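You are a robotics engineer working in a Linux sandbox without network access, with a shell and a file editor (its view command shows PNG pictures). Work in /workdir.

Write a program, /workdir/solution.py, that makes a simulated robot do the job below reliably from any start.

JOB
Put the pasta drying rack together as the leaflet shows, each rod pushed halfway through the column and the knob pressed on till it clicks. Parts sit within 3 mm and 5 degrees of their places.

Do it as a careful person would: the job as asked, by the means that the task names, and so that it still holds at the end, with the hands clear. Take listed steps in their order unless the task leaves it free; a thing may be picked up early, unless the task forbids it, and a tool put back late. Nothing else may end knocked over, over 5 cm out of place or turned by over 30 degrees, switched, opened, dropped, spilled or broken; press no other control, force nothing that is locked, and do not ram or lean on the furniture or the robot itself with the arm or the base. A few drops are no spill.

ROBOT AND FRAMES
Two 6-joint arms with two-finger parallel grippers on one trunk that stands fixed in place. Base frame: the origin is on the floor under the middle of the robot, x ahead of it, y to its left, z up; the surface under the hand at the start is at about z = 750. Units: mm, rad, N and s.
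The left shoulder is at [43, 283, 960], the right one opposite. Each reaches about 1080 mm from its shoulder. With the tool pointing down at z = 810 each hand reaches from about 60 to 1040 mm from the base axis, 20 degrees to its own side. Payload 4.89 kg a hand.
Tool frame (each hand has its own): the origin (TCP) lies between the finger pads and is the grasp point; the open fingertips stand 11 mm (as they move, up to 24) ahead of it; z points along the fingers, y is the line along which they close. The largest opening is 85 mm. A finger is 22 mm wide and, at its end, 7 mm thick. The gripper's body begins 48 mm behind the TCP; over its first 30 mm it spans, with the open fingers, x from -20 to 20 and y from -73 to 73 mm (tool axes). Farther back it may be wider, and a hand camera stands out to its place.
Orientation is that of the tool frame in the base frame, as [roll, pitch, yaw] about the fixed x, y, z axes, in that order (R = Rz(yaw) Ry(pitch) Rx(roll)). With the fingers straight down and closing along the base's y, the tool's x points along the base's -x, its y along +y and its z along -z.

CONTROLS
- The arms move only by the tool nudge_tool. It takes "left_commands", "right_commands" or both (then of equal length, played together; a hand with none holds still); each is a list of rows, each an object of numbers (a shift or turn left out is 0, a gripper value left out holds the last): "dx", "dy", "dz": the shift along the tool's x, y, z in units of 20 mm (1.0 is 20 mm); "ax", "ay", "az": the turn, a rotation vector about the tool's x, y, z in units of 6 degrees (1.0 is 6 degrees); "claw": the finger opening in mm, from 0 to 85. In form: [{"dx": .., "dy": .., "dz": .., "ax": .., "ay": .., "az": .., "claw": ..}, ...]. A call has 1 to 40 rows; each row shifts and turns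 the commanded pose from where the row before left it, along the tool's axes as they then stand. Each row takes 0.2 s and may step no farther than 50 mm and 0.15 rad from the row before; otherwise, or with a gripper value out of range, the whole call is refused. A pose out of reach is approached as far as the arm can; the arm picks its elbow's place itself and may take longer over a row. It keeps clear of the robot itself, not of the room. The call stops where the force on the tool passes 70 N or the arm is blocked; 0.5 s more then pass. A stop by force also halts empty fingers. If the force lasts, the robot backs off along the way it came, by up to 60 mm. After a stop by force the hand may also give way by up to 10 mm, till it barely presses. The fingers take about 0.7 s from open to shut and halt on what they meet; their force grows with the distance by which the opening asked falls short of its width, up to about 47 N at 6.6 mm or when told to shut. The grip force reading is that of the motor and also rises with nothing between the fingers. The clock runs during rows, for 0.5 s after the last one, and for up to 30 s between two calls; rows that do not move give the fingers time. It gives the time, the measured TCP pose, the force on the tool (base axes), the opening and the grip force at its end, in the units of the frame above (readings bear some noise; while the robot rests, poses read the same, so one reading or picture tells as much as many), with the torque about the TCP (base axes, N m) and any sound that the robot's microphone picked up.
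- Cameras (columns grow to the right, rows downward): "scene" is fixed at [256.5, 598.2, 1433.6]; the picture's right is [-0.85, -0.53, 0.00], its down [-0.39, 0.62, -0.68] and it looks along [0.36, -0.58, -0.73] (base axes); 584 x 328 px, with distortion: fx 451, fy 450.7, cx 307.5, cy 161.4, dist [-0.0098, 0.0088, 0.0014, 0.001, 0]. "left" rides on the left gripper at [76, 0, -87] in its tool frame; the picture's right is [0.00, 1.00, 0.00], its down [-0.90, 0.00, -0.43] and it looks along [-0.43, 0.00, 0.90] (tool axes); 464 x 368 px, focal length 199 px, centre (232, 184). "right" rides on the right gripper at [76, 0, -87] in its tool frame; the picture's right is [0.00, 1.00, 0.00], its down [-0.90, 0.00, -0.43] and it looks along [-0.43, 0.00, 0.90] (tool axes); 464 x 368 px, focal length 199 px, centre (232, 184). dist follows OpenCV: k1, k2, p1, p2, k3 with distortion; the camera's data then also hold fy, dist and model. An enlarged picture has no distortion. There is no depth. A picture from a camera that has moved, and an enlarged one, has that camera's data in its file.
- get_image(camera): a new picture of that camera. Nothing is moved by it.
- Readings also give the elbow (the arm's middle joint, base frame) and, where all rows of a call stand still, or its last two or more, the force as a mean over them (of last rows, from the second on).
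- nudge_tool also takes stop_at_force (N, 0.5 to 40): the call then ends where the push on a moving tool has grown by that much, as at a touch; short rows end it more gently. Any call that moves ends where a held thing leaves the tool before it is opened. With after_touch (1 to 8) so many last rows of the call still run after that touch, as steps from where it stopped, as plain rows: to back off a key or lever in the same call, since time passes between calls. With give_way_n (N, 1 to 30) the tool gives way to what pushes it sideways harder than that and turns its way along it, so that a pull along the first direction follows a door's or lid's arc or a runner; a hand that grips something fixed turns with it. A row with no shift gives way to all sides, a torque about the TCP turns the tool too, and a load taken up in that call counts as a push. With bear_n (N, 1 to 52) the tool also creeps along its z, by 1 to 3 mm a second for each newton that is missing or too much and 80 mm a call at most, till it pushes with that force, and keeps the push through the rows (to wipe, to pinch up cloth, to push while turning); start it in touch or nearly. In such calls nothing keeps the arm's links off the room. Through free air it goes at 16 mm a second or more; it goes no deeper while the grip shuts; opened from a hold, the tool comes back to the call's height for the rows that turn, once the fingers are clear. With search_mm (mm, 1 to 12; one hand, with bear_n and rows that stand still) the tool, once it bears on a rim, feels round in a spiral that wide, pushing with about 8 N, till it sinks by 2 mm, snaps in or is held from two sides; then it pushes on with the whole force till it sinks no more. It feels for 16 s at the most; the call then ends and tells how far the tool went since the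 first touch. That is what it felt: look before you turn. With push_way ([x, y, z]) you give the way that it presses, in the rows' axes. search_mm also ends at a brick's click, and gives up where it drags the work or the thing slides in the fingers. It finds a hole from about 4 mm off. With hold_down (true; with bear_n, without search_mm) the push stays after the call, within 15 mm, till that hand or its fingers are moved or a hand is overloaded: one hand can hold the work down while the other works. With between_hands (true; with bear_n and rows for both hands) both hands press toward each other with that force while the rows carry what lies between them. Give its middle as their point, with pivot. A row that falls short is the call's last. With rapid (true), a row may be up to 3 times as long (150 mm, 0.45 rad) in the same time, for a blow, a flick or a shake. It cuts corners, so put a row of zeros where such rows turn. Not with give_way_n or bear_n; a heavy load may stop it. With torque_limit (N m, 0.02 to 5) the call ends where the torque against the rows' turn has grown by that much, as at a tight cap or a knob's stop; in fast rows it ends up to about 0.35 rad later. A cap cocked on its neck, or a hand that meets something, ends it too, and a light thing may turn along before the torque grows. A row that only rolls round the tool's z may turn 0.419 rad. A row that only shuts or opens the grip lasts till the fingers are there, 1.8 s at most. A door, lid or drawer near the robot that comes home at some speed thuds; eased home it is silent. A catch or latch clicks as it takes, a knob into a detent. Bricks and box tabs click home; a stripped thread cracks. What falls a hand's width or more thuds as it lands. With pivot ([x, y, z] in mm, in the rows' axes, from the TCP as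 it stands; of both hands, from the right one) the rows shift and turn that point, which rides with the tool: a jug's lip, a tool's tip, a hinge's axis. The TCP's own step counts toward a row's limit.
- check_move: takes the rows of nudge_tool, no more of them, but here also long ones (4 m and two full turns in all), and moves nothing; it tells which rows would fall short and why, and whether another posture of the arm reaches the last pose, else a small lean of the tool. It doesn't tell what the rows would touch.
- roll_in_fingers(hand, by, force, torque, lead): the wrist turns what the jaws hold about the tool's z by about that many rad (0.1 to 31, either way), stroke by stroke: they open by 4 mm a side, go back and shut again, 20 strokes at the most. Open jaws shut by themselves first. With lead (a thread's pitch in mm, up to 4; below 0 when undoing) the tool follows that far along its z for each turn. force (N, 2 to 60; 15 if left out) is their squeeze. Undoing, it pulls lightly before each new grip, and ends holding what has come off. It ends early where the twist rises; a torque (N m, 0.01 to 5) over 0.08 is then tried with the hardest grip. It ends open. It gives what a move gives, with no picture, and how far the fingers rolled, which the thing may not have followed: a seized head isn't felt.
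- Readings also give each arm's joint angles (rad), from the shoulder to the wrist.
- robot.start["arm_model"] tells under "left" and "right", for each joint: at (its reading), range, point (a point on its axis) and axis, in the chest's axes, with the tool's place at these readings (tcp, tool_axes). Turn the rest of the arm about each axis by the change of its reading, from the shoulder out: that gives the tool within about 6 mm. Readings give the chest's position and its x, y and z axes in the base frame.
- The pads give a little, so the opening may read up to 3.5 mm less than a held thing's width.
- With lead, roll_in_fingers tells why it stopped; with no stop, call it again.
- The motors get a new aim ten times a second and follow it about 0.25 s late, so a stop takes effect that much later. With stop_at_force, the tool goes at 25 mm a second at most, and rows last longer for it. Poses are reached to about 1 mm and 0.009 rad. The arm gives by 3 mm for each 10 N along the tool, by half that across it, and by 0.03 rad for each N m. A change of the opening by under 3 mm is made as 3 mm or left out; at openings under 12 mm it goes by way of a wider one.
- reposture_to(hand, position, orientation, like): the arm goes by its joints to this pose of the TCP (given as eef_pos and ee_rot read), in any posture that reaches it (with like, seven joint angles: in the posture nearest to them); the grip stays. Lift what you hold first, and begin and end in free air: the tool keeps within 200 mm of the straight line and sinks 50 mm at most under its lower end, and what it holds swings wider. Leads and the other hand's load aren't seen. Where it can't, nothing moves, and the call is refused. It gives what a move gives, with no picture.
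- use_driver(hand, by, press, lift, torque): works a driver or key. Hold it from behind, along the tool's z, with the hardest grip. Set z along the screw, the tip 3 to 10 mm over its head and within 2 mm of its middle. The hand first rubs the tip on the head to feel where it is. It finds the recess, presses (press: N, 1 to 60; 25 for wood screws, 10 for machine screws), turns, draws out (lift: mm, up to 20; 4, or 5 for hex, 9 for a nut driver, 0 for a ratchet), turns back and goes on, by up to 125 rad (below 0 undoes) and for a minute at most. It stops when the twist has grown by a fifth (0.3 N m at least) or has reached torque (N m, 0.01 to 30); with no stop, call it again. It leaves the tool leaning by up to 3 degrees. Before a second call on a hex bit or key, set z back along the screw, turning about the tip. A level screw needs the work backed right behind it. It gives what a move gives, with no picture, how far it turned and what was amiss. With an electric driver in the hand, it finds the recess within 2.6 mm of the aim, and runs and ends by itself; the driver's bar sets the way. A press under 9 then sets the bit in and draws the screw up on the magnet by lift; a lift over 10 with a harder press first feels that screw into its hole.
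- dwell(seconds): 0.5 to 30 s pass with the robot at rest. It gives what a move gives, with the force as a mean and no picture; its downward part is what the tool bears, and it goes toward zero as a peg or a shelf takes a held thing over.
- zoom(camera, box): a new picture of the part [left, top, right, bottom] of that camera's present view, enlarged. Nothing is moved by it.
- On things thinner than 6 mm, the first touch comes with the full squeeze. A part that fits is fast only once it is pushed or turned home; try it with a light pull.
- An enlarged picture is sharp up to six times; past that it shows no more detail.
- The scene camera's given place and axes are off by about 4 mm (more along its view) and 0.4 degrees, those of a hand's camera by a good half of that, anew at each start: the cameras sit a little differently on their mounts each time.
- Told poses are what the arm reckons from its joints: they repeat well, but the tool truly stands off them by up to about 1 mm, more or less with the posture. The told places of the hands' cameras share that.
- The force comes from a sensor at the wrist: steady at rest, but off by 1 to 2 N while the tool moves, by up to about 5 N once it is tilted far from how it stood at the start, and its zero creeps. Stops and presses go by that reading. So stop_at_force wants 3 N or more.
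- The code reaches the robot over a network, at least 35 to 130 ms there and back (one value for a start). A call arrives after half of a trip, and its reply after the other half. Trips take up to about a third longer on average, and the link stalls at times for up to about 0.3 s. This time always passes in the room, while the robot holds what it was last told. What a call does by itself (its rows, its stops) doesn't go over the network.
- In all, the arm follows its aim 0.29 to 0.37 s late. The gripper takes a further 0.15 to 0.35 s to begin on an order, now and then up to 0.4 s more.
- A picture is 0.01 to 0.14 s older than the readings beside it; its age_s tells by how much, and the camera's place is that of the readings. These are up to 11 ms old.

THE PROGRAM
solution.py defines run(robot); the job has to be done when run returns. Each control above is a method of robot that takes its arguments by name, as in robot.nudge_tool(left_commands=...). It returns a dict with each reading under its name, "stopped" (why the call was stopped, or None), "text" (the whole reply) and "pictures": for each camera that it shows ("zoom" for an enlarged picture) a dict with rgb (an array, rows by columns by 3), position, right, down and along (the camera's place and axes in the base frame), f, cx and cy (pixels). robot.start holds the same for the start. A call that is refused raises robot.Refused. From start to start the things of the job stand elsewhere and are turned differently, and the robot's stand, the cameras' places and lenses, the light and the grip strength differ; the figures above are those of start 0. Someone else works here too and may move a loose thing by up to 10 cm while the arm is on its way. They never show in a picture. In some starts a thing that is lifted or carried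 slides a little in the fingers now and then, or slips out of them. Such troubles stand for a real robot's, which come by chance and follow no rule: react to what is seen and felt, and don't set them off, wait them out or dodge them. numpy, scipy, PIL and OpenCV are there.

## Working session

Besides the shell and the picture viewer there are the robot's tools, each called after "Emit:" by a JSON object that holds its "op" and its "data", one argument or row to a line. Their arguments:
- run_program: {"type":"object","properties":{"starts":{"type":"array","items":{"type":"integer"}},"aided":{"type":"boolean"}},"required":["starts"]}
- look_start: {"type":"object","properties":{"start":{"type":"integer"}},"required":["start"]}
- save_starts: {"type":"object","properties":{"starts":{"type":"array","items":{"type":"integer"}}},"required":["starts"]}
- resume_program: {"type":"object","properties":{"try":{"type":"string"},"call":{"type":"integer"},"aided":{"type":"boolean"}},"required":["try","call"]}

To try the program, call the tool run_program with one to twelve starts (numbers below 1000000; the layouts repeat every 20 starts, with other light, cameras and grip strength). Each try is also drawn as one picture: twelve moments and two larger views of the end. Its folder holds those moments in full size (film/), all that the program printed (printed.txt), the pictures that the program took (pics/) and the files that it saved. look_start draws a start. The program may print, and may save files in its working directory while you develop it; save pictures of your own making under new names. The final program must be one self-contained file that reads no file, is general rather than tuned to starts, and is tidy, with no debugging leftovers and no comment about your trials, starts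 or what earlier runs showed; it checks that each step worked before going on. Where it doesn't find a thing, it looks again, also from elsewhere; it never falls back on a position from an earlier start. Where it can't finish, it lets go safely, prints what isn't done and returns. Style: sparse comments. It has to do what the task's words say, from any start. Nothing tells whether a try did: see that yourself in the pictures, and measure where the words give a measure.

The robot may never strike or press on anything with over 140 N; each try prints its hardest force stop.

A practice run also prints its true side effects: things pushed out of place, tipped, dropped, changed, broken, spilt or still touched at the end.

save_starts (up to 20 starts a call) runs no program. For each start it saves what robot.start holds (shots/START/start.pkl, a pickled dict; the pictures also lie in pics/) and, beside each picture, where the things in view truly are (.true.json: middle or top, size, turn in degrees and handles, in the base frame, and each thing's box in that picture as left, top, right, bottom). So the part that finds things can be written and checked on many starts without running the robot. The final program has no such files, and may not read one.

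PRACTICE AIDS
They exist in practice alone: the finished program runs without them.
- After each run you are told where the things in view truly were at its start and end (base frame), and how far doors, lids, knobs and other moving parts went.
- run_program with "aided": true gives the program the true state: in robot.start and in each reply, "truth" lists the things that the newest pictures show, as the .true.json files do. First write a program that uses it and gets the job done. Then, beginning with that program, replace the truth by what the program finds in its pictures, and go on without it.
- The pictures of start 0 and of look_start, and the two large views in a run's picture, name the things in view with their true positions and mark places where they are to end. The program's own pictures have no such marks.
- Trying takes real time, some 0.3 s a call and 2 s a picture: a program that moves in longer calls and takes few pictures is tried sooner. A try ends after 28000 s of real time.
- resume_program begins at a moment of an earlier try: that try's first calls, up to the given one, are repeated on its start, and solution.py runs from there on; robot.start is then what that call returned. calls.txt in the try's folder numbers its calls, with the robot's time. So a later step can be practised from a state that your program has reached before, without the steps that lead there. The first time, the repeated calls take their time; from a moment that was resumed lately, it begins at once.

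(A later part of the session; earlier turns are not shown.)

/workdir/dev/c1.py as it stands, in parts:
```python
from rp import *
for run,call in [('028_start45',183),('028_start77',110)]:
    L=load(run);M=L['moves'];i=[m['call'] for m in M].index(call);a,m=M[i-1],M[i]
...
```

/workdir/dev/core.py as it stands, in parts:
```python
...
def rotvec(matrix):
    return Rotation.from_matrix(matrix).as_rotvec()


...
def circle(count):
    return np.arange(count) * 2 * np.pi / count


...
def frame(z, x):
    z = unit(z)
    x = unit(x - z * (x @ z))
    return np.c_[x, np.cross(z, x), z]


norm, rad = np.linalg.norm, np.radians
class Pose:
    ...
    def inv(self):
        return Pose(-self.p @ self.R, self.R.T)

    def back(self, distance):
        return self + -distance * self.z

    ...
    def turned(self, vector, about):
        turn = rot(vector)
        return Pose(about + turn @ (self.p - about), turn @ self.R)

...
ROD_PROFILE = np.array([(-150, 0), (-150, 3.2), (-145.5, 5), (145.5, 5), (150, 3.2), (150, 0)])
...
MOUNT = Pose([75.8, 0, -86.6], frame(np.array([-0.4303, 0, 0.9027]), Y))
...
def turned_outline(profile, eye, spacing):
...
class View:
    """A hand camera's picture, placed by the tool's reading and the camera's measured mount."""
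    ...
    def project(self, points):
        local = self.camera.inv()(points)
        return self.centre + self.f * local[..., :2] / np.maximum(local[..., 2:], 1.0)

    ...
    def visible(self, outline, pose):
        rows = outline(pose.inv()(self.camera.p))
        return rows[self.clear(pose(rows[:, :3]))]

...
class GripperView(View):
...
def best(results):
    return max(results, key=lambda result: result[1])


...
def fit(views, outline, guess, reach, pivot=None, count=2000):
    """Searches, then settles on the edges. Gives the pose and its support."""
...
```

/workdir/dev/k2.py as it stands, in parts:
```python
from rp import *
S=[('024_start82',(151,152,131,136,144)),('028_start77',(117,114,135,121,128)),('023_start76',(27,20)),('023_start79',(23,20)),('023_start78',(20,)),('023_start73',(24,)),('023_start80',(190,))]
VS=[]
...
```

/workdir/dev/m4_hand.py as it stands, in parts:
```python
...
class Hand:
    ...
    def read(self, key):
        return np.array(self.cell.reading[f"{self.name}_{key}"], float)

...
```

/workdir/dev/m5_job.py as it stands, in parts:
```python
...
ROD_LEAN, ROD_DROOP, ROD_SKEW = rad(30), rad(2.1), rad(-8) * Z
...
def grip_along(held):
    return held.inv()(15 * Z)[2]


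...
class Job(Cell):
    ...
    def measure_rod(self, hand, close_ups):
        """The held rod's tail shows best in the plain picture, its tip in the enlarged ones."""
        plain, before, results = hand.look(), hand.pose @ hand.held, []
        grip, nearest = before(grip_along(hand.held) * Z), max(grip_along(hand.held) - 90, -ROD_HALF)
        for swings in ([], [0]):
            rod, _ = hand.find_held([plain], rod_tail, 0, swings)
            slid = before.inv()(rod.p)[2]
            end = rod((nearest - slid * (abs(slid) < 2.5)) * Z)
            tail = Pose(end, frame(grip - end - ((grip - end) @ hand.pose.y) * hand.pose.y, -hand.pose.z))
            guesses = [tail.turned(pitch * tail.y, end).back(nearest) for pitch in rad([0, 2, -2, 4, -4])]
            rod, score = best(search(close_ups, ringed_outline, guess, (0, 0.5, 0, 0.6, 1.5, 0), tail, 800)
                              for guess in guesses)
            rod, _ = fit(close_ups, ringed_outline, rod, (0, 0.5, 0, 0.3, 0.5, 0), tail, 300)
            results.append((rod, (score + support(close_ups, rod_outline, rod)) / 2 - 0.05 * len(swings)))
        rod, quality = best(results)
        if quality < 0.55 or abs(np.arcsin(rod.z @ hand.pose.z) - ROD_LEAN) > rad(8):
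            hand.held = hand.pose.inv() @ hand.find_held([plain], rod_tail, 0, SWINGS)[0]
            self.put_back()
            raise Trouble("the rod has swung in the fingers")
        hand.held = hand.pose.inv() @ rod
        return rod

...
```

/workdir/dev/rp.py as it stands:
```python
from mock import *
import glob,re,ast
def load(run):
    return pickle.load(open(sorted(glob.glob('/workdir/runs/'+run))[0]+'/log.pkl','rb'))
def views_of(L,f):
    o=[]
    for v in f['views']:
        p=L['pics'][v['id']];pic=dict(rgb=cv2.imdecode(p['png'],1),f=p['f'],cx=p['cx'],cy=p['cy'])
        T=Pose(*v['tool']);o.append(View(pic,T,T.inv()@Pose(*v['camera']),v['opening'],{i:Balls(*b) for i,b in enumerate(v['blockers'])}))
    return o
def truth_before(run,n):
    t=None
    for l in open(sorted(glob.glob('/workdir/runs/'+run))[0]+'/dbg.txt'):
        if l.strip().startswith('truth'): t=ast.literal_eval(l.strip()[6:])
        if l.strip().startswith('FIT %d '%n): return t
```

Emit:
{"op": "run_program", "data": {
  "starts": [84,85,86,87,88,89,90,91,92,93,94,95]
}}

```text
start 84: the program ran to its end; ended at 707 s after 310 calls; force stops 0; side effects: none; picture: runs/032_start84/film.png
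truly, at the start (base frame, mm): pasta rack foot middle [564.0, 117.0, 762.0], turned 155.0 degrees; rack column middle [600.0, 322.0, 783.0], turned -85.0 degrees; drying rod middle [623.0, -161.0, 775.0], turned 2.0 degrees; drying rod middle [625.0, -201.0, 775.0], turned 2.0 degrees; drying rod middle [626.0, -241.0, 775.0], turned 2.0 degrees; drying rod middle [628.0, -281.0, 775.0], turned 2.0 degrees; drying rod middle [630.0, -321.0, 775.0], turned 2.0 degrees; drying rod middle [631.0, -361.0, 775.0], turned 2.0 degrees; rack knob middle [559.0, 389.0, 774.0], turned 153.0 degrees; rod board middle [627.0, -261.0, 763.0], turned -88.0 degrees; column board middle [599.0, 339.0, 762.0], turned -85.0 degrees; pasta rack leaflet middle [914.0, 66.0, 883.0], turned -90.0 degrees
truly, at the end (base frame, mm): pasta rack foot middle [564.0, 118.0, 762.0], turned 155.0 degrees; rack column middle [564.0, 118.0, 898.0], turned 156.0 degrees; drying rod middle [564.0, 117.0, 913.0], turned 80.0 degrees; drying rod middle [564.0, 118.0, 933.0], turned 110.0 degrees; drying rod middle [564.0, 118.0, 953.0], turned 141.0 degrees; drying rod middle [564.0, 118.0, 973.0], turned -10.0 degrees; drying rod middle [563.0, 117.0, 993.0], turned 21.0 degrees; drying rod middle [564.0, 118.0, 1013.0], turned 51.0 degrees; rack knob middle [564.0, 118.0, 1051.0], turned 151.0 degrees; column board middle [599.0, 340.0, 762.0], turned -85.0 degrees; rod board middle [627.0, -261.0, 763.0], turned -88.0 degrees

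start 85: the program ran to its end; ended at 685 s after 308 calls; force stops 0; side effects: none; picture: runs/032_start85/film.png
truly, at the start (base frame, mm): pasta rack foot middle [647.0, -9.0, 762.0], turned -26.0 degrees; rack column middle [728.0, 262.0, 783.0], turned -92.0 degrees; drying rod middle [715.0, -210.0, 775.0], turned 2.0 degrees; drying rod middle [716.0, -250.0, 775.0], turned 2.0 degrees; drying rod middle [718.0, -290.0, 775.0], turned 2.0 degrees; drying rod middle [720.0, -330.0, 775.0], turned 2.0 degrees; drying rod middle [722.0, -370.0, 775.0], turned 2.0 degrees; drying rod middle [723.0, -410.0, 775.0], turned 2.0 degrees; rack knob middle [645.0, 323.0, 774.0], turned -117.0 degrees; rod board middle [719.0, -310.0, 763.0], turned -88.0 degrees; column board middle [729.0, 279.0, 762.0], turned -92.0 degrees
truly, at the end (base frame, mm): pasta rack foot middle [647.0, -9.0, 762.0], turned -26.0 degrees; rack column middle [647.0, -9.0, 898.0], turned 152.0 degrees; drying rod middle [647.0, -9.0, 913.0], turned 77.0 degrees; drying rod middle [647.0, -9.0, 933.0], turned 107.0 degrees; drying rod middle [646.0, -7.0, 953.0], turned 137.0 degrees; drying rod middle [646.0, -9.0, 973.0], turned -13.0 degrees; drying rod middle [646.0, -9.0, 993.0], turned 17.0 degrees; drying rod middle [648.0, -8.0, 1013.0], turned 47.0 degrees; rack knob middle [647.0, -9.0, 1051.0], turned -166.0 degrees; rod board middle [719.0, -310.0, 763.0], turned -88.0 degrees

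start 86: the program ran to its end; ended at 381 s after 176 calls; force stops 0; side effects: none; picture: runs/032_start86/film.png
truly, at the start (base frame, mm): pasta rack foot middle [619.0, 27.0, 762.0], turned -3.0 degrees; rack column middle [572.0, 257.0, 783.0], turned -89.0 degrees; drying rod middle [560.0, -154.0, 775.0], turned 4.0 degrees; drying rod middle [563.0, -193.0, 775.0], turned 4.0 degrees; drying rod middle [566.0, -233.0, 775.0], turned 4.0 degrees; drying rod middle [568.0, -273.0, 775.0], turned 4.0 degrees; drying rod middle [571.0, -313.0, 775.0], turned 4.0 degrees; drying rod middle [573.0, -353.0, 775.0], turned 4.0 degrees; rack knob middle [489.0, 329.0, 774.0], turned 59.0 degrees; column board middle [572.0, 274.0, 762.0], turned -89.0 degrees; rod board middle [567.0, -254.0, 763.0], turned -86.0 degrees; pasta rack leaflet middle [880.0, -85.0, 883.0], turned -90.0 degrees
truly, at the end (base frame, mm): pasta rack foot middle [619.0, 28.0, 762.0], turned -3.0 degrees; rack column middle [619.0, 28.0, 898.0], turned 175.0 degrees; drying rod middle [619.0, 27.0, 913.0], turned 99.0 degrees; drying rod middle [564.0, -194.0, 775.0], turned 4.0 degrees; drying rod middle [566.0, -233.0, 775.0], turned 4.0 degrees; drying rod middle [568.0, -273.0, 775.0], turned 4.0 degrees; drying rod middle [571.0, -313.0, 775.0], turned 4.0 degrees; drying rod middle [573.0, -353.0, 775.0], turned 4.0 degrees; rack knob middle [489.0, 329.0, 774.0], turned 59.0 degrees; column board middle [572.0, 274.0, 762.0], turned -89.0 degrees; rod board middle [567.0, -254.0, 763.0], turned -86.0 degrees
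Not done: rod 2, rod 3, rod 4, rod 5, rod 6, the knob, the last check of the rods (the rod is not where it was).

start 87: the program ran to its end; ended at 821 s after 345 calls; force stops 0; side effects: none; picture: runs/032_start87/film.png
truly, at the start (base frame, mm): pasta rack foot middle [630.0, 119.0, 762.0], turned -40.0 degrees; rack column middle [664.0, 397.0, 783.0], turned -92.0 degrees; drying rod middle [711.0, -89.0, 775.0], turned -7.0 degrees; drying rod middle [706.0, -128.0, 775.0], turned -7.0 degrees; drying rod middle [701.0, -168.0, 775.0], turned -7.0 degrees; drying rod middle [696.0, -208.0, 775.0], turned -7.0 degrees; drying rod middle [690.0, -247.0, 775.0], turned -7.0 degrees; drying rod middle [685.0, -287.0, 775.0], turned -7.0 degrees; rack knob middle [553.0, 280.0, 766.0], turned -175.0 degrees; rod board middle [698.0, -189.0, 763.0], turned -97.0 degrees; column board middle [665.0, 414.0, 762.0], turned -92.0 degrees
truly, at the end (base frame, mm): pasta rack foot middle [630.0, 119.0, 762.0], turned -40.0 degrees; rack column middle [630.0, 119.0, 898.0], turned 141.0 degrees; drying rod middle [630.0, 118.0, 913.0], turned 65.0 degrees; drying rod middle [630.0, 118.0, 933.0], turned 96.0 degrees; drying rod middle [630.0, 119.0, 953.0], turned 126.0 degrees; drying rod middle [631.0, 119.0, 973.0], turned 157.0 degrees; drying rod middle [630.0, 119.0, 993.0], turned 6.0 degrees; drying rod middle [629.0, 119.0, 1013.0], turned 36.0 degrees; rack knob middle [630.0, 119.0, 1051.0], turned 126.0 degrees; column board middle [665.0, 414.0, 762.0], turned -92.0 degrees

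start 88: the program ran to its end; ended at 599 s after 265 calls; force stops 0; side effects: none; picture: runs/032_start88/film.png
truly, at the start (base frame, mm): pasta rack foot middle [713.0, 31.0, 762.0], turned 136.0 degrees; rack column middle [746.0, 270.0, 783.0], turned -79.0 degrees; drying rod middle [726.0, -188.0, 775.0], turned 8.0 degrees; drying rod middle [732.0, -227.0, 775.0], turned 8.0 degrees; drying rod middle [737.0, -267.0, 775.0], turned 8.0 degrees; drying rod middle [743.0, -306.0, 775.0], turned 8.0 degrees; drying rod middle [748.0, -346.0, 775.0], turned 8.0 degrees; drying rod middle [754.0, -386.0, 775.0], turned 8.0 degrees; rack knob middle [754.0, 329.0, 774.0], turned -161.0 degrees; rod board middle [740.0, -287.0, 763.0], turned -82.0 degrees; column board middle [744.0, 287.0, 762.0], turned -79.0 degrees
truly, at the end (base frame, mm): pasta rack foot middle [713.0, 31.0, 762.0], turned 136.0 degrees; rack column middle [713.0, 31.0, 898.0], turned 135.0 degrees; drying rod middle [713.0, 30.0, 913.0], turned 60.0 degrees; drying rod middle [713.0, 31.0, 933.0], turned 89.0 degrees; drying rod middle [713.0, 31.0, 953.0], turned 120.0 degrees; drying rod middle [712.0, 30.0, 973.0], turned -30.0 degrees; drying rod middle [713.0, 31.0, 993.0], turned 0.0 degrees; drying rod middle [713.0, 31.0, 1013.0], turned 30.0 degrees; rack knob middle [713.0, 31.0, 1051.0], turned 155.0 degrees

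start 89: the program ran to its end; ended at 779 s after 346 calls; force stops 0; side effects: none; picture: runs/032_start89/film.png
truly, at the start (base frame, mm): pasta rack foot middle [699.0, -40.0, 762.0], turned -70.0 degrees; rack column middle [681.0, 217.0, 783.0], turned -87.0 degrees; drying rod middle [701.0, -279.0, 775.0], turned 1.0 degrees; drying rod middle [702.0, -319.0, 775.0], turned 1.0 degrees; drying rod middle [702.0, -359.0, 775.0], turned 1.0 degrees; drying rod middle [703.0, -399.0, 775.0], turned 1.0 degrees; drying rod middle [703.0, -439.0, 775.0], turned 1.0 degrees; drying rod middle [704.0, -479.0, 775.0], turned 1.0 degrees; rack knob middle [648.0, 279.0, 774.0], turned 32.0 degrees; rod board middle [703.0, -380.0, 763.0], turned -89.0 degrees; column board middle [681.0, 234.0, 762.0], turned -87.0 degrees; pasta rack leaflet middle [997.0, -145.0, 883.0], turned -96.0 degrees
truly, at the end (base frame, mm): pasta rack foot middle [698.0, -40.0, 762.0], turned -70.0 degrees; rack column middle [698.0, -40.0, 898.0], turned -71.0 degrees; drying rod middle [697.0, -41.0, 913.0], turned 33.0 degrees; drying rod middle [698.0, -41.0, 933.0], turned 64.0 degrees; drying rod middle [698.0, -40.0, 953.0], turned 94.0 degrees; drying rod middle [699.0, -40.0, 973.0], turned 123.0 degrees; drying rod middle [698.0, -40.0, 993.0], turned -27.0 degrees; drying rod middle [698.0, -41.0, 1013.0], turned 4.0 degrees; rack knob middle [698.0, -40.0, 1051.0], turned 30.0 degrees; rod board middle [662.0, -393.0, 763.0], turned -95.0 degrees

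start 90: the program ran to its end; ended at 683 s after 313 calls; force stops 0; side effects: none; picture: runs/032_start90/film.png
truly, at the start (base frame, mm): pasta rack foot middle [721.0, 63.0, 762.0], turned -107.0 degrees; rack column middle [652.0, 315.0, 783.0], turned -84.0 degrees; drying rod middle [608.0, -129.0, 775.0], turned 1.0 degrees; drying rod middle [608.0, -169.0, 775.0], turned 1.0 degrees; drying rod middle [609.0, -209.0, 775.0], turned 1.0 degrees; drying rod middle [609.0, -249.0, 775.0], turned 1.0 degrees; drying rod middle [609.0, -289.0, 775.0], turned 1.0 degrees; drying rod middle [610.0, -329.0, 775.0], turned 1.0 degrees; rack knob middle [607.0, 157.0, 766.0], turned 179.0 degrees; rod board middle [609.0, -230.0, 763.0], turned -89.0 degrees; column board middle [651.0, 332.0, 762.0], turned -84.0 degrees
truly, at the end (base frame, mm): pasta rack foot middle [720.0, 64.0, 762.0], turned -107.0 degrees; rack column middle [720.0, 64.0, 898.0], turned -108.0 degrees; drying rod middle [721.0, 64.0, 913.0], turned -3.0 degrees; drying rod middle [720.0, 63.0, 933.0], turned 27.0 degrees; drying rod middle [721.0, 63.0, 953.0], turned 57.0 degrees; drying rod middle [721.0, 63.0, 973.0], turned 87.0 degrees; drying rod middle [721.0, 63.0, 993.0], turned 117.0 degrees; drying rod middle [720.0, 64.0, 1013.0], turned -33.0 degrees; rack knob middle [720.0, 64.0, 1051.0], turned -120.0 degrees; column board middle [651.0, 332.0, 762.0], turned -84.0 degrees; rod board middle [609.0, -229.0, 763.0], turned -89.0 degrees

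start 91: the program ran to its end; ended at 619 s after 277 calls; force stops 0; side effects: none; picture: runs/032_start91/film.png
truly, at the start (base frame, mm): pasta rack foot middle [736.0, -15.0, 762.0], turned -148.0 degrees; rack column middle [737.0, 307.0, 783.0], turned -86.0 degrees; drying rod middle [735.0, -230.0, 775.0], turned 5.0 degrees; drying rod middle [739.0, -270.0, 775.0], turned 5.0 degrees; drying rod middle [742.0, -310.0, 775.0], turned 5.0 degrees; drying rod middle [745.0, -350.0, 775.0], turned 5.0 degrees; drying rod middle [748.0, -390.0, 775.0], turned 5.0 degrees; drying rod middle [752.0, -430.0, 775.0], turned 5.0 degrees; rack knob middle [630.0, 201.0, 766.0], turned 140.0 degrees; rod board middle [743.0, -330.0, 763.0], turned -85.0 degrees; column board middle [737.0, 324.0, 762.0], turned -86.0 degrees
truly, at the end (base frame, mm): pasta rack foot middle [737.0, -14.0, 762.0], turned -148.0 degrees; rack column middle [736.0, -14.0, 898.0], turned -149.0 degrees; drying rod middle [736.0, -14.0, 913.0], turned 137.0 degrees; drying rod middle [736.0, -14.0, 933.0], turned -16.0 degrees; drying rod middle [735.0, -15.0, 953.0], turned 16.0 degrees; drying rod middle [737.0, -13.0, 973.0], turned 45.0 degrees; drying rod middle [736.0, -14.0, 993.0], turned 75.0 degrees; drying rod middle [736.0, -14.0, 1013.0], turned 105.0 degrees; rack knob middle [736.0, -14.0, 1051.0], turned 170.0 degrees; column board middle [737.0, 324.0, 762.0], turned -86.0 degrees; rod board middle [743.0, -330.0, 763.0], turned -85.0 degrees

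start 92: the program ran to its end; ended at 737 s after 316 calls; force stops 0; side effects: none; picture: runs/032_start92/film.png
truly, at the start (base frame, mm): pasta rack foot middle [668.0, -69.0, 762.0], turned -21.0 degrees; rack column middle [606.0, 165.0, 783.0], turned -109.0 degrees; drying rod middle [582.0, -238.0, 775.0], turned -3.0 degrees; drying rod middle [580.0, -277.0, 775.0], turned -3.0 degrees; drying rod middle [578.0, -317.0, 775.0], turned -3.0 degrees; drying rod middle [576.0, -357.0, 775.0], turned -3.0 degrees; drying rod middle [574.0, -397.0, 775.0], turned -3.0 degrees; drying rod middle [572.0, -437.0, 775.0], turned -3.0 degrees; rack knob middle [485.0, 270.0, 774.0], turned -27.0 degrees; column board middle [611.0, 180.0, 762.0], turned -109.0 degrees; rod board middle [577.0, -338.0, 763.0], turned -93.0 degrees; pasta rack leaflet middle [911.0, -48.0, 883.0], turned -89.0 degrees
truly, at the end (base frame, mm): pasta rack foot middle [668.0, -69.0, 762.0], turned -21.0 degrees; rack column middle [668.0, -69.0, 898.0], turned 157.0 degrees; drying rod middle [668.0, -69.0, 913.0], turned 82.0 degrees; drying rod middle [669.0, -68.0, 933.0], turned 112.0 degrees; drying rod middle [669.0, -69.0, 953.0], turned -38.0 degrees; drying rod middle [668.0, -69.0, 973.0], turned -7.0 degrees; drying rod middle [669.0, -68.0, 993.0], turned 22.0 degrees; drying rod middle [668.0, -69.0, 1013.0], turned 52.0 degrees; rack knob middle [668.0, -69.0, 1051.0], turned -59.0 degrees; rod board middle [576.0, -338.0, 763.0], turned -93.0 degrees

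start 93: the program ran to its end; ended at 714 s after 323 calls; force stops 0; side effects: none; picture: runs/032_start93/film.png
truly, at the start (base frame, mm): pasta rack foot middle [566.0, 71.0, 762.0], turned 143.0 degrees; rack column middle [597.0, 274.0, 783.0], turned -91.0 degrees; drying rod middle [609.0, -118.0, 775.0], turned -9.0 degrees; drying rod middle [603.0, -157.0, 775.0], turned -9.0 degrees; drying rod middle [597.0, -197.0, 775.0], turned -9.0 degrees; drying rod middle [590.0, -236.0, 775.0], turned -9.0 degrees; drying rod middle [584.0, -276.0, 775.0], turned -9.0 degrees; drying rod middle [578.0, -316.0, 775.0], turned -9.0 degrees; rack knob middle [574.0, 340.0, 774.0], turned 27.0 degrees; column board middle [597.0, 291.0, 762.0], turned -91.0 degrees; rod board middle [593.0, -217.0, 763.0], turned -99.0 degrees; pasta rack leaflet middle [897.0, 27.0, 883.0], turned -87.0 degrees
truly, at the end (base frame, mm): pasta rack foot middle [567.0, 71.0, 762.0], turned 142.0 degrees; rack column middle [567.0, 71.0, 898.0], turned 141.0 degrees; drying rod middle [567.0, 72.0, 913.0], turned 66.0 degrees; drying rod middle [567.0, 70.0, 933.0], turned 96.0 degrees; drying rod middle [567.0, 71.0, 953.0], turned 126.0 degrees; drying rod middle [567.0, 71.0, 973.0], turned 156.0 degrees; drying rod middle [567.0, 71.0, 993.0], turned 7.0 degrees; drying rod middle [567.0, 70.0, 1013.0], turned 36.0 degrees; rack knob middle [567.0, 71.0, 1051.0], turned 55.0 degrees; column board middle [597.0, 292.0, 762.0], turned -91.0 degrees; rod board middle [594.0, -217.0, 763.0], turned -99.0 degrees

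start 94: the program ran to its end; ended at 595 s after 266 calls; force stops 0; side effects: none; picture: runs/032_start94/film.png
truly, at the start (base frame, mm): pasta rack foot middle [670.0, -44.0, 762.0], turned 57.0 degrees; rack column middle [669.0, 225.0, 783.0], turned -81.0 degrees; drying rod middle [729.0, -266.0, 775.0], turned -19.0 degrees; drying rod middle [716.0, -304.0, 775.0], turned -19.0 degrees; drying rod middle [704.0, -341.0, 775.0], turned -19.0 degrees; drying rod middle [691.0, -379.0, 775.0], turned -19.0 degrees; drying rod middle [678.0, -417.0, 775.0], turned -19.0 degrees; drying rod middle [665.0, -455.0, 775.0], turned -19.0 degrees; rack knob middle [557.0, 298.0, 774.0], turned 129.0 degrees; rod board middle [697.0, -361.0, 763.0], turned -109.0 degrees; column board middle [667.0, 242.0, 762.0], turned -81.0 degrees
truly, at the end (base frame, mm): pasta rack foot middle [669.0, -44.0, 762.0], turned 57.0 degrees; rack column middle [669.0, -44.0, 898.0], turned -122.0 degrees; drying rod middle [668.0, -44.0, 913.0], turned -18.0 degrees; drying rod middle [669.0, -43.0, 933.0], turned 13.0 degrees; drying rod middle [669.0, -43.0, 953.0], turned 43.0 degrees; drying rod middle [669.0, -44.0, 973.0], turned 72.0 degrees; drying rod middle [669.0, -43.0, 993.0], turned 103.0 degrees; drying rod middle [669.0, -43.0, 1013.0], turned 132.0 degrees; rack knob middle [669.0, -44.0, 1051.0], turned 119.0 degrees; rod board middle [697.0, -360.0, 763.0], turned -109.0 degrees; column board middle [667.0, 242.0, 762.0], turned -81.0 degrees

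start 95: the program ran to its end; ended at 627 s after 276 calls; force stops 0; side effects: none; picture: runs/032_start95/film.png
truly, at the start (base frame, mm): pasta rack foot middle [706.0, 33.0, 762.0], turned -23.0 degrees; rack column middle [703.0, 260.0, 783.0], turned -85.0 degrees; drying rod middle [711.0, -169.0, 775.0], turned 17.0 degrees; drying rod middle [723.0, -207.0, 775.0], turned 17.0 degrees; drying rod middle [735.0, -245.0, 775.0], turned 17.0 degrees; drying rod middle [747.0, -284.0, 775.0], turned 17.0 degrees; drying rod middle [759.0, -322.0, 775.0], turned 17.0 degrees; drying rod middle [771.0, -360.0, 775.0], turned 17.0 degrees; rack knob middle [578.0, 320.0, 774.0], turned 91.0 degrees; rod board middle [741.0, -265.0, 763.0], turned -73.0 degrees; column board middle [702.0, 277.0, 762.0], turned -85.0 degrees
truly, at the end (base frame, mm): pasta rack foot middle [706.0, 33.0, 762.0], turned -23.0 degrees; rack column middle [706.0, 33.0, 898.0], turned 156.0 degrees; drying rod middle [707.0, 33.0, 913.0], turned 81.0 degrees; drying rod middle [707.0, 33.0, 933.0], turned 111.0 degrees; drying rod middle [706.0, 33.0, 953.0], turned 141.0 degrees; drying rod middle [707.0, 33.0, 973.0], turned -7.0 degrees; drying rod middle [706.0, 33.0, 993.0], turned 22.0 degrees; drying rod middle [707.0, 33.0, 1013.0], turned 52.0 degrees; rack knob middle [706.0, 33.0, 1051.0], turned 2.0 degrees; column board middle [702.0, 277.0, 762.0], turned -85.0 degrees
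```

```bash
cd /workdir/runs; ls 032_start86/pics | grep png | tail -30 | tr '\n' ' '; echo; cat ../dev/mont.py; cd 032_start86/pics; python3 /workdir/dev/mont.py /workdir/pics/m.png 4 0 $(ls *.png | tail -30 | head -12)
```

```text
107_zoom.png 109_right.png 110_zoom.png 114_right.png 119_right.png 120_zoom.png 124_right.png 129_left.png 133_right.png 134_zoom.png 137_right.png 146_left.png 152_zoom.png 154_zoom.png 155_right.png 160_left.png 166_zoom.png 168_zoom.png 169_right.png 183_left.png 186_right.png 187_zoom.png 191_right.png 194_right.png 195_zoom.png 198_right.png 202_left.png 205_right.png 206_zoom.png 209_right.png 
import sys
from PIL import Image, ImageDraw
# usage: mont.py out cols rot files...
out,cols,rot=sys.argv[1],int(sys.argv[2]),int(sys.argv[3]); fs=sys.argv[4:]
ims=[Image.open(f).convert('RGB').rotate(rot,expand=True) for f in fs]
w=max(i.width for i in ims);h=max(i.height for i in ims)
W=Image.new('RGB',(w*cols,h*((len(ims)+cols-1)//cols)))
for k,i in enumerate(ims):
    ImageDraw.Draw(i).text((3,3),'/'.join(fs[k].split('/')[-2:])[-40:],fill=(255,0,255))
    W.paste(i,((k%cols)*w,(k//cols)*h))
W.save(out)
```

View /workdir/pics/m.png

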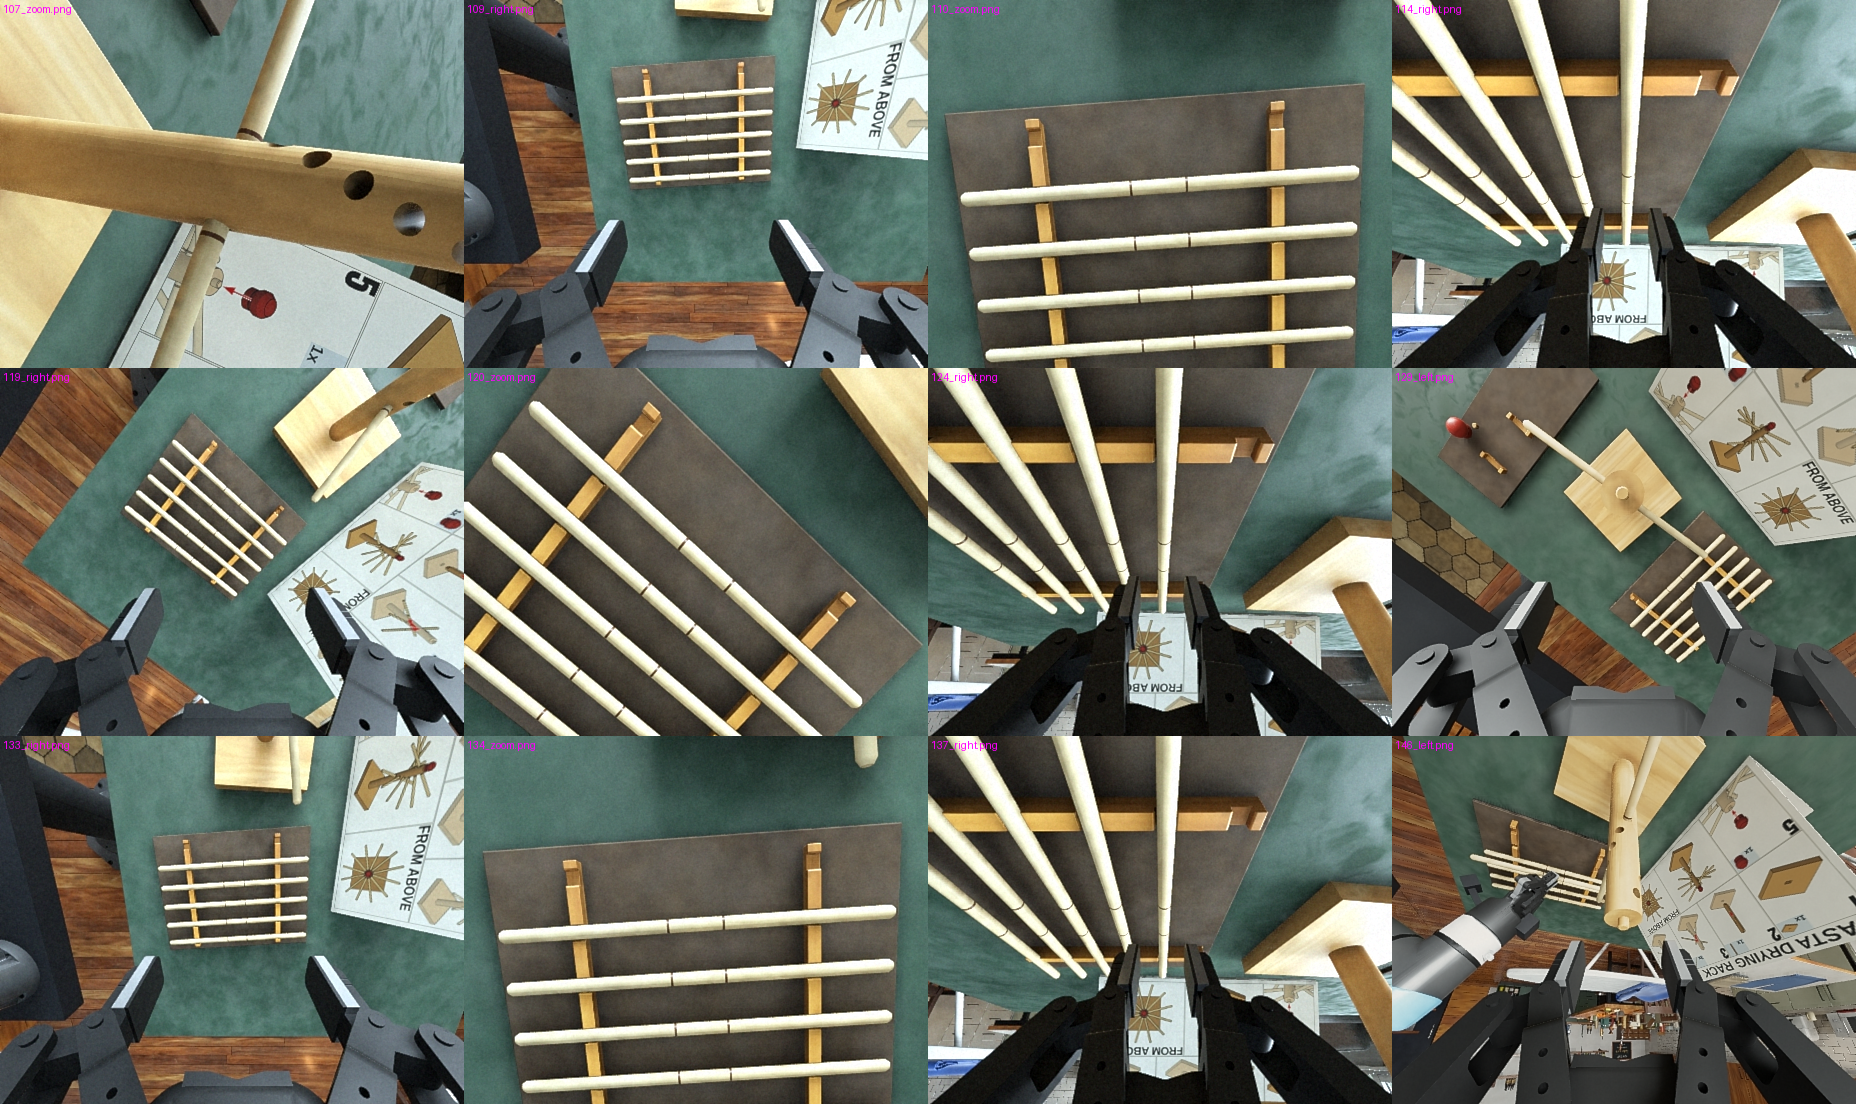

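View /workdir/runs/032_start89/film.png

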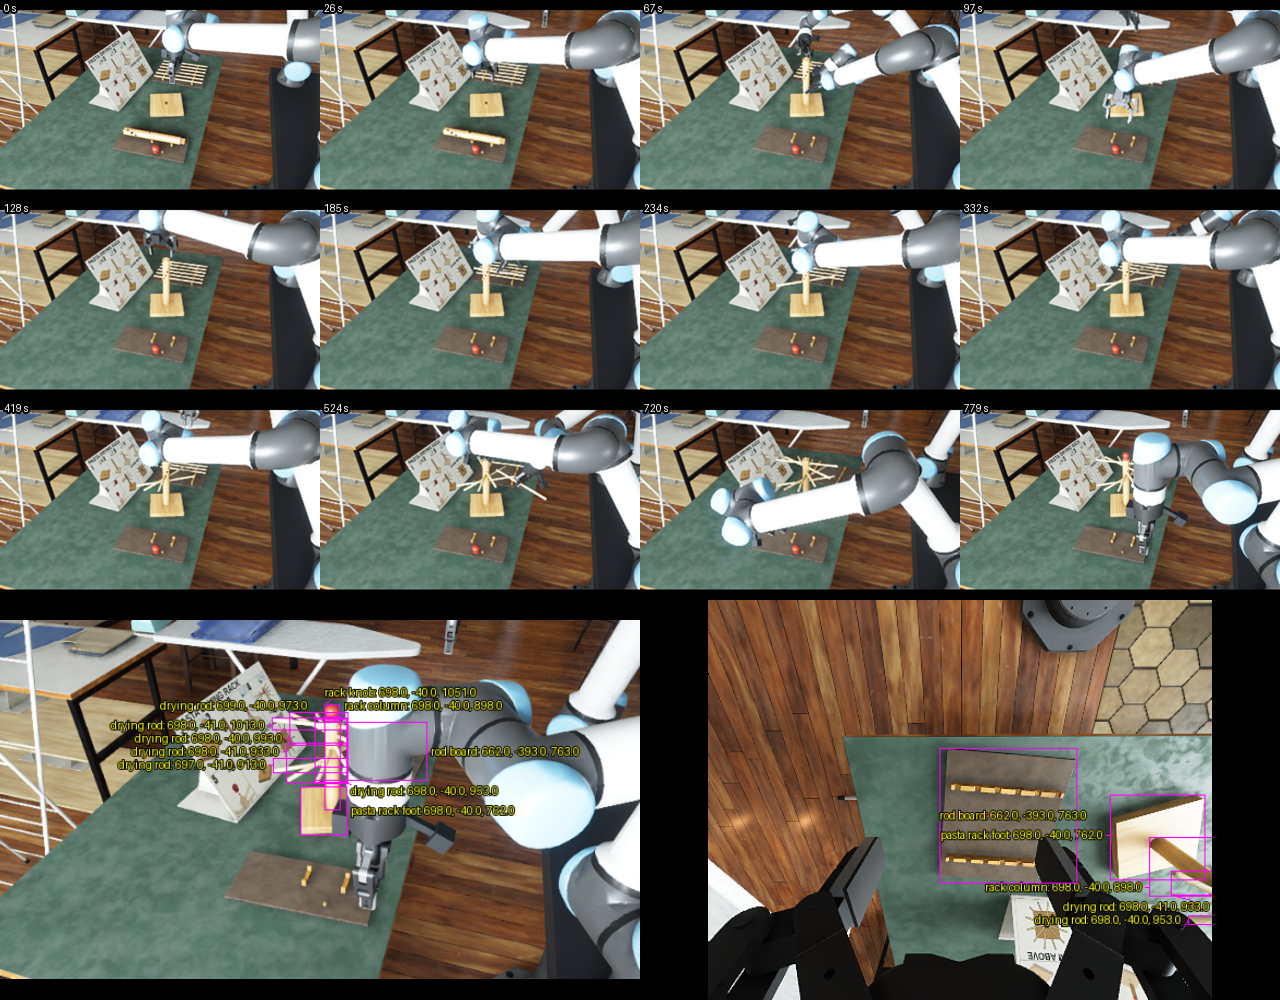

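```bash
cd /workdir/runs/032_start89; awk '$2>505 && $2<600 {printf "%s:%s:%s  ", $1,$2,substr($4,1,3)}' calls.txt; echo; ls pics | grep png | tr '\n' ' ' | tail -c 700; echo; cat pics/$(ls pics | grep json | tail -1); ls film
```

```text
226:506.3:nud  227:508.8:nud  228:508.9:get  229:510.7:nud  230:513.0:nud  231:514.9:nud  232:524.4:nud  233:524.5:zoo  234:526.2:nud  235:526.3:zoo  236:526.4:get  237:528.8:nud  238:530.1:nud  239:531.5:nud  240:534.6:nud  241:538.3:nud  242:540.0:nud  243:543.8:nud  244:545.7:nud  245:547.0:nud  246:550.5:nud  247:551.9:nud  248:553.8:nud  249:555.9:nud  250:561.5:nud  251:563.8:nud  252:563.9:zoo  253:568.6:nud  254:568.7:get  255:569.2:zoo  256:572.9:nud  257:573.0:zoo  258:575.4:nud  259:582.2:nud  260:582.2:get  261:584.0:nud  262:586.9:nud  263:588.8:nud  264:591.4:nud  265:599.6:nud  266:599.7:zoo  
ft.png 161_zoom.png 163_zoom.png 164_right.png 183_zoom.png 185_right.png 186_zoom.png 188_zoom.png 192_right.png 198_zoom.png 200_zoom.png 201_right.png 218_zoom.png 220_right.png 221_zoom.png 223_zoom.png 227_right.png 234_zoom.png 236_zoom.png 237_right.png 252_zoom.png 254_right.png 255_zoom.png 257_zoom.png 261_right.png 269_left.png 275_zoom.png 277_zoom.png 278_right.png 295_zoom.png 297_right.png 298_zoom.png 300_zoom.png 303_right.png 310_zoom.png 312_zoom.png 313_right.png 324_right.png 325_zoom.png 328_right.png 330_right.png 337_left.png 342_zoom.png 344_zoom.png 345_right.png 360_zoom.png 366_left.png 367_zoom.png 369_zoom.png 373_zoom.png 379_zoom.png 392_zoom.png 394_zoom.png 
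{"position": [632.7, -107.6, 1322.7], "right": [-0.683, -0.6818, -0.2621], "down": [-0.7304, 0.6325, 0.2579], "along": [-0.0101, 0.3675, -0.93], "f": 344.1, "cx": 232.0, "cy": 279.9, "age_s": 0.033}00_0s.png
01_26s.png
02_67s.png
03_97s.png
04_128s.png
05_185s.png
06_234s.png
07_332s.png
08_419s.png
09_524s.png
10_720s.png
11_779s.png
```

```bash
cd /workdir/runs/032_start89/pics; python3 /workdir/dev/mont.py /workdir/pics/m.png 4 0 $(python3 - <<'E'
import glob,json
o=[]
for f in sorted(glob.glob('*_right.json')):
    j=json.load(open(f))
    if j['position'][2]>1120 and j['along'][2]<-.85: o.append(f.replace('json','png'))
print(' '.join(o[-12:]))
E
)
```

```text
(no output)
```

View /workdir/pics/m.png

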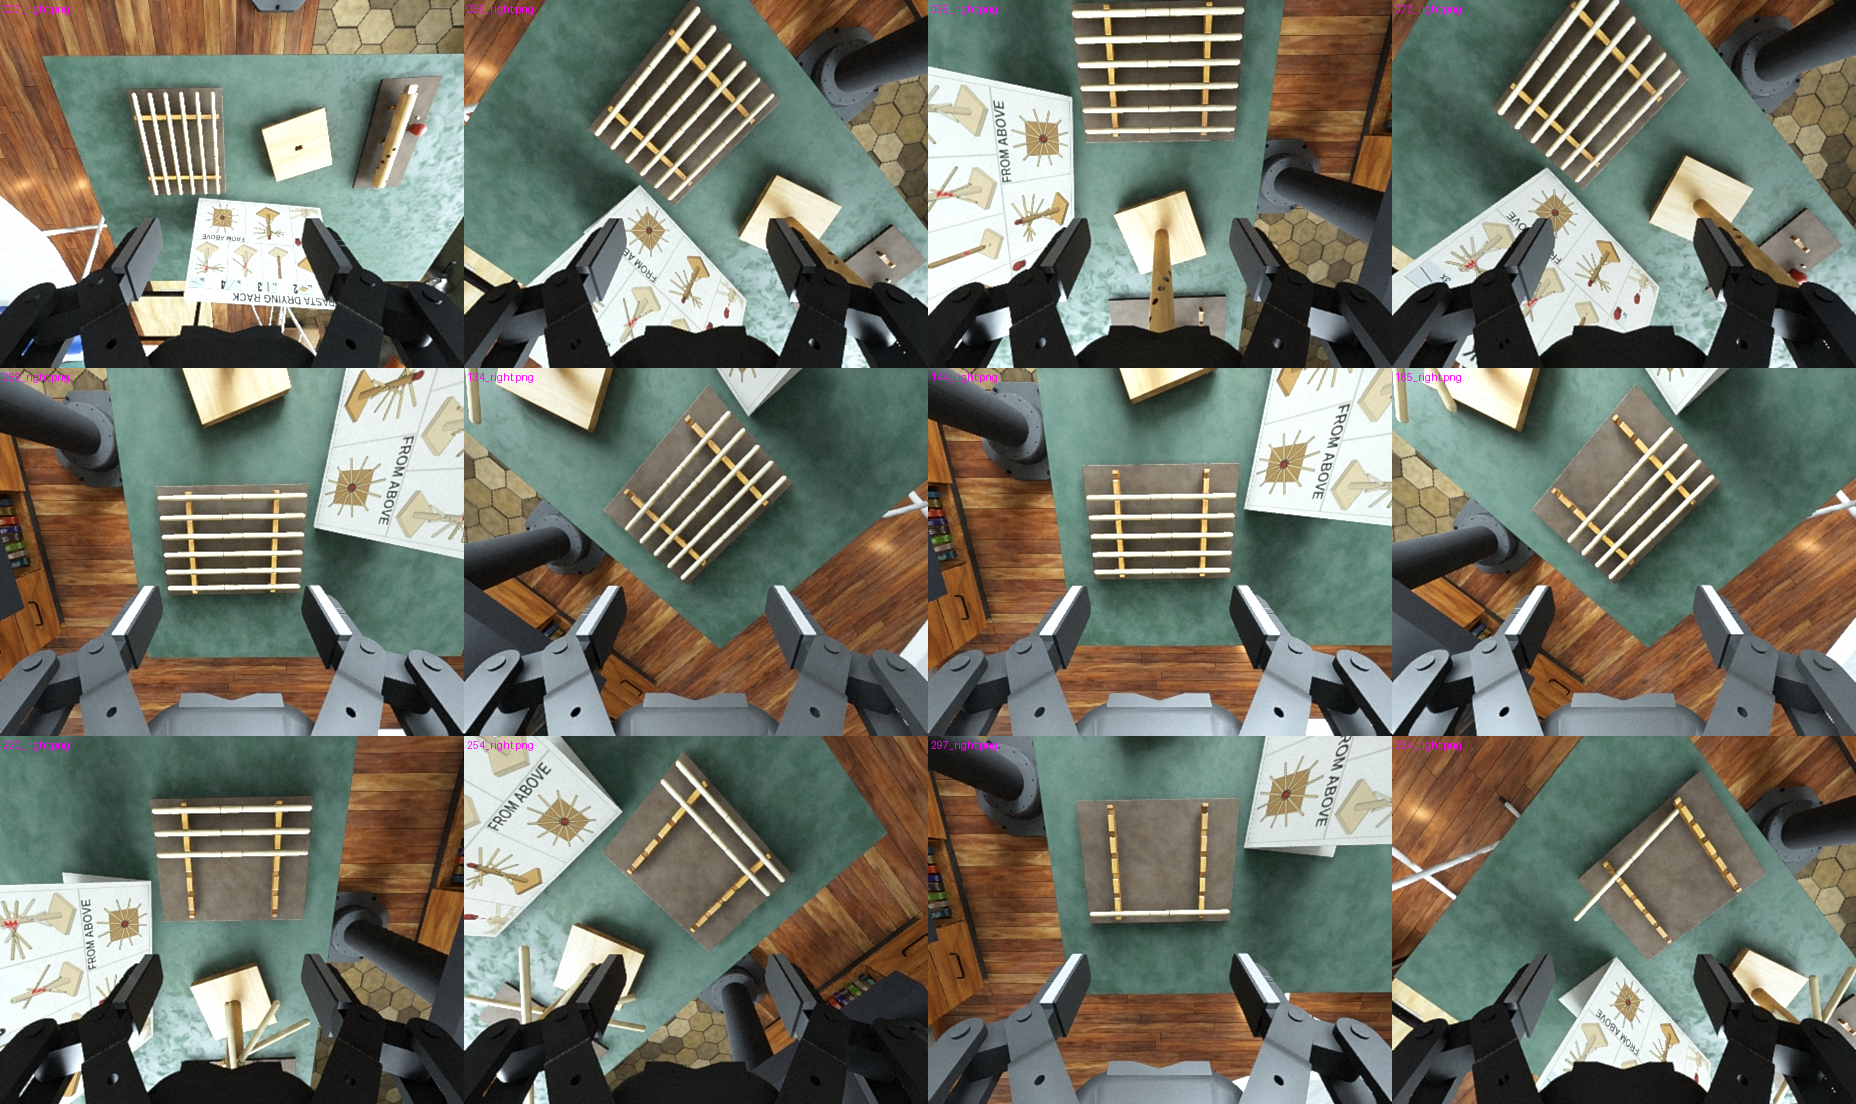

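```bash
cd /workdir/dev && cat > s1.py <<'E'
from rp import *
from PIL import Image
def pic(f):
    j=json.load(open(f.replace('png','json')));return dict(rgb=np.array(Image.open(f).convert('RGB')),f=j['f'],cx=j['cx'],cy=j['cy'])
def mount_of(d,h):
    V=[GripperView(pic(f),Pose(),MOUNT,85) for f in sorted(glob.glob(d+'/pics/*_%s.png'%h))[:3]]
    seen,_=fit(V,gripper_outline,MOUNT,(5,5,9,.35,.35,.35),count=3000);return MOUNT@seen.inv()@MOUNT
HELD=Pose(12*Z,frame(np.array([-np.cos(ROD_LEAN),0,np.sin(ROD_LEAN)]),-Z))
cases=[]
d='/workdir/runs/032_start89';m=mount_of(d,'right')
for n in (313,278): cases.append(('89:%d'%n,View(pic(d+'/pics/%d_right.png'%n),Pose(),m,9.6),HELD))
for r in ('028_start77','028_start45','028_start80','023_start78','023_start82','023_start83'):
    L=load(r);txt=open('/workdir/runs/'+r+'/dbg.txt').read().split('\n');last=None;ns=[]
    for l in txt:
        if 'find_held<measure_rod' in l: last=int(l.split()[1])
        if 'has swung' in l: ns.append(last)
    for n in ns:
        f=L['fits'][n-1];f=[g for g in L['fits'] if g['views'][0]['id']==f['views'][0]['id']][0];v=views_of(L,f)[0]
        cases.append((r[4:]+':%d'%n,v,v.tool.inv()@Pose(*f['guess'])))
def near_sides(eye):
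    o=turned_outline(ROD_PROFILE,eye,2.);return o[(np.abs(o[:,2])<140)&(norm(o[:,:3]-eye,axis=1)<170)]
T=[]
for name,v,held in cases:
    grip=v.tool.back(-12);R=[]
    for sw in range(-72,73,12):
        g=(v.tool@held).turned(rad(sw)*grip.y,grip.p)
        P,q=fit([v],rod_sides,g,(5,1.2,5,0.5,7,0.5),grip,600);R.append((P,q,sw))
    P,q,_=best(R);ang=lambda P:np.degrees(rotvec(P.R@(v.tool@held).R.T)@grip.y)
    print(name,'along %.0f'%grip_along(held),'best %.0f q %.2f |'%(ang(P),q),' '.join('%d:%.2f'%(ang(P),q) for P,q,s in R))
    im=v.rgb.astype(np.uint8).copy()
    for u in v.project(P(v.visible(rod_sides,P)[:,:3])): cv2.circle(im,(int(u[0]),int(u[1])),1,(0,80,255),-1)
    T.append(im[:,132:332])
Image.fromarray(np.hstack(T)).save('/workdir/pics/m.png')
E
python3 s1.py
```

```text
89:313 along 2 best -55 q 0.81 | -60:0.80 -58:0.79 -57:0.80 -55:0.81 -31:0.48 -11:0.41 -2:0.28 19:0.00 24:0.00 42:0.79 46:0.67 54:0.73 76:0.41
89:278 along 2 best -3 q 0.59 | -70:0.26 -58:0.27 -45:0.31 -32:0.36 -18:0.44 -3:0.59 -2:0.59 7:0.55 24:0.00 38:0.54 41:0.39 56:0.33 64:0.38
start77:59 along 1 best -57 q 0.91 | -56:0.91 -55:0.88 -54:0.88 -47:0.88 -44:0.84 -20:0.59 -8:0.45 1:0.26 28:0.56 43:0.59 53:0.45 69:0.47 79:0.54
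start45:84 along 2 best -51 q 0.85 | -56:0.83 -55:0.83 -54:0.83 -53:0.85 -51:0.85 -24:0.61 -15:0.49 -8:0.43 13:0.29 47:0.64 47:0.55 74:0.67 87:0.73
start80:62 along 1 best -3 q 0.79 | -67:0.47 -59:0.46 -49:0.45 -25:0.57 -23:0.53 -2:0.79 -2:0.78 -1:0.79 23:0.00 33:0.63 41:0.40 50:0.34 66:0.23
start78:86 along -57 best 29 q 0.70 | -72:0.18 -59:0.21 -47:0.08 -35:0.13 -23:0.16 -11:0.09 0:0.10 20:0.00 24:0.00 28:0.70 52:0.41 57:0.29 71:0.16
start82:70 along -60 best 8 q 0.93 | -73:0.19 -60:0.17 -48:0.17 -37:0.27 -28:0.33 -16:0.29 7:0.93 7:0.93 17:0.00 25:0.51 47:0.17 61:0.14 72:0.09
start83:49 along -56 best 38 q 0.60 | -71:0.22 -61:0.23 -50:0.27 -38:0.20 -25:0.33 -11:0.40 -7:0.44 -4:0.44 24:0.00 34:0.37 38:0.60 61:0.23 68:0.21
```

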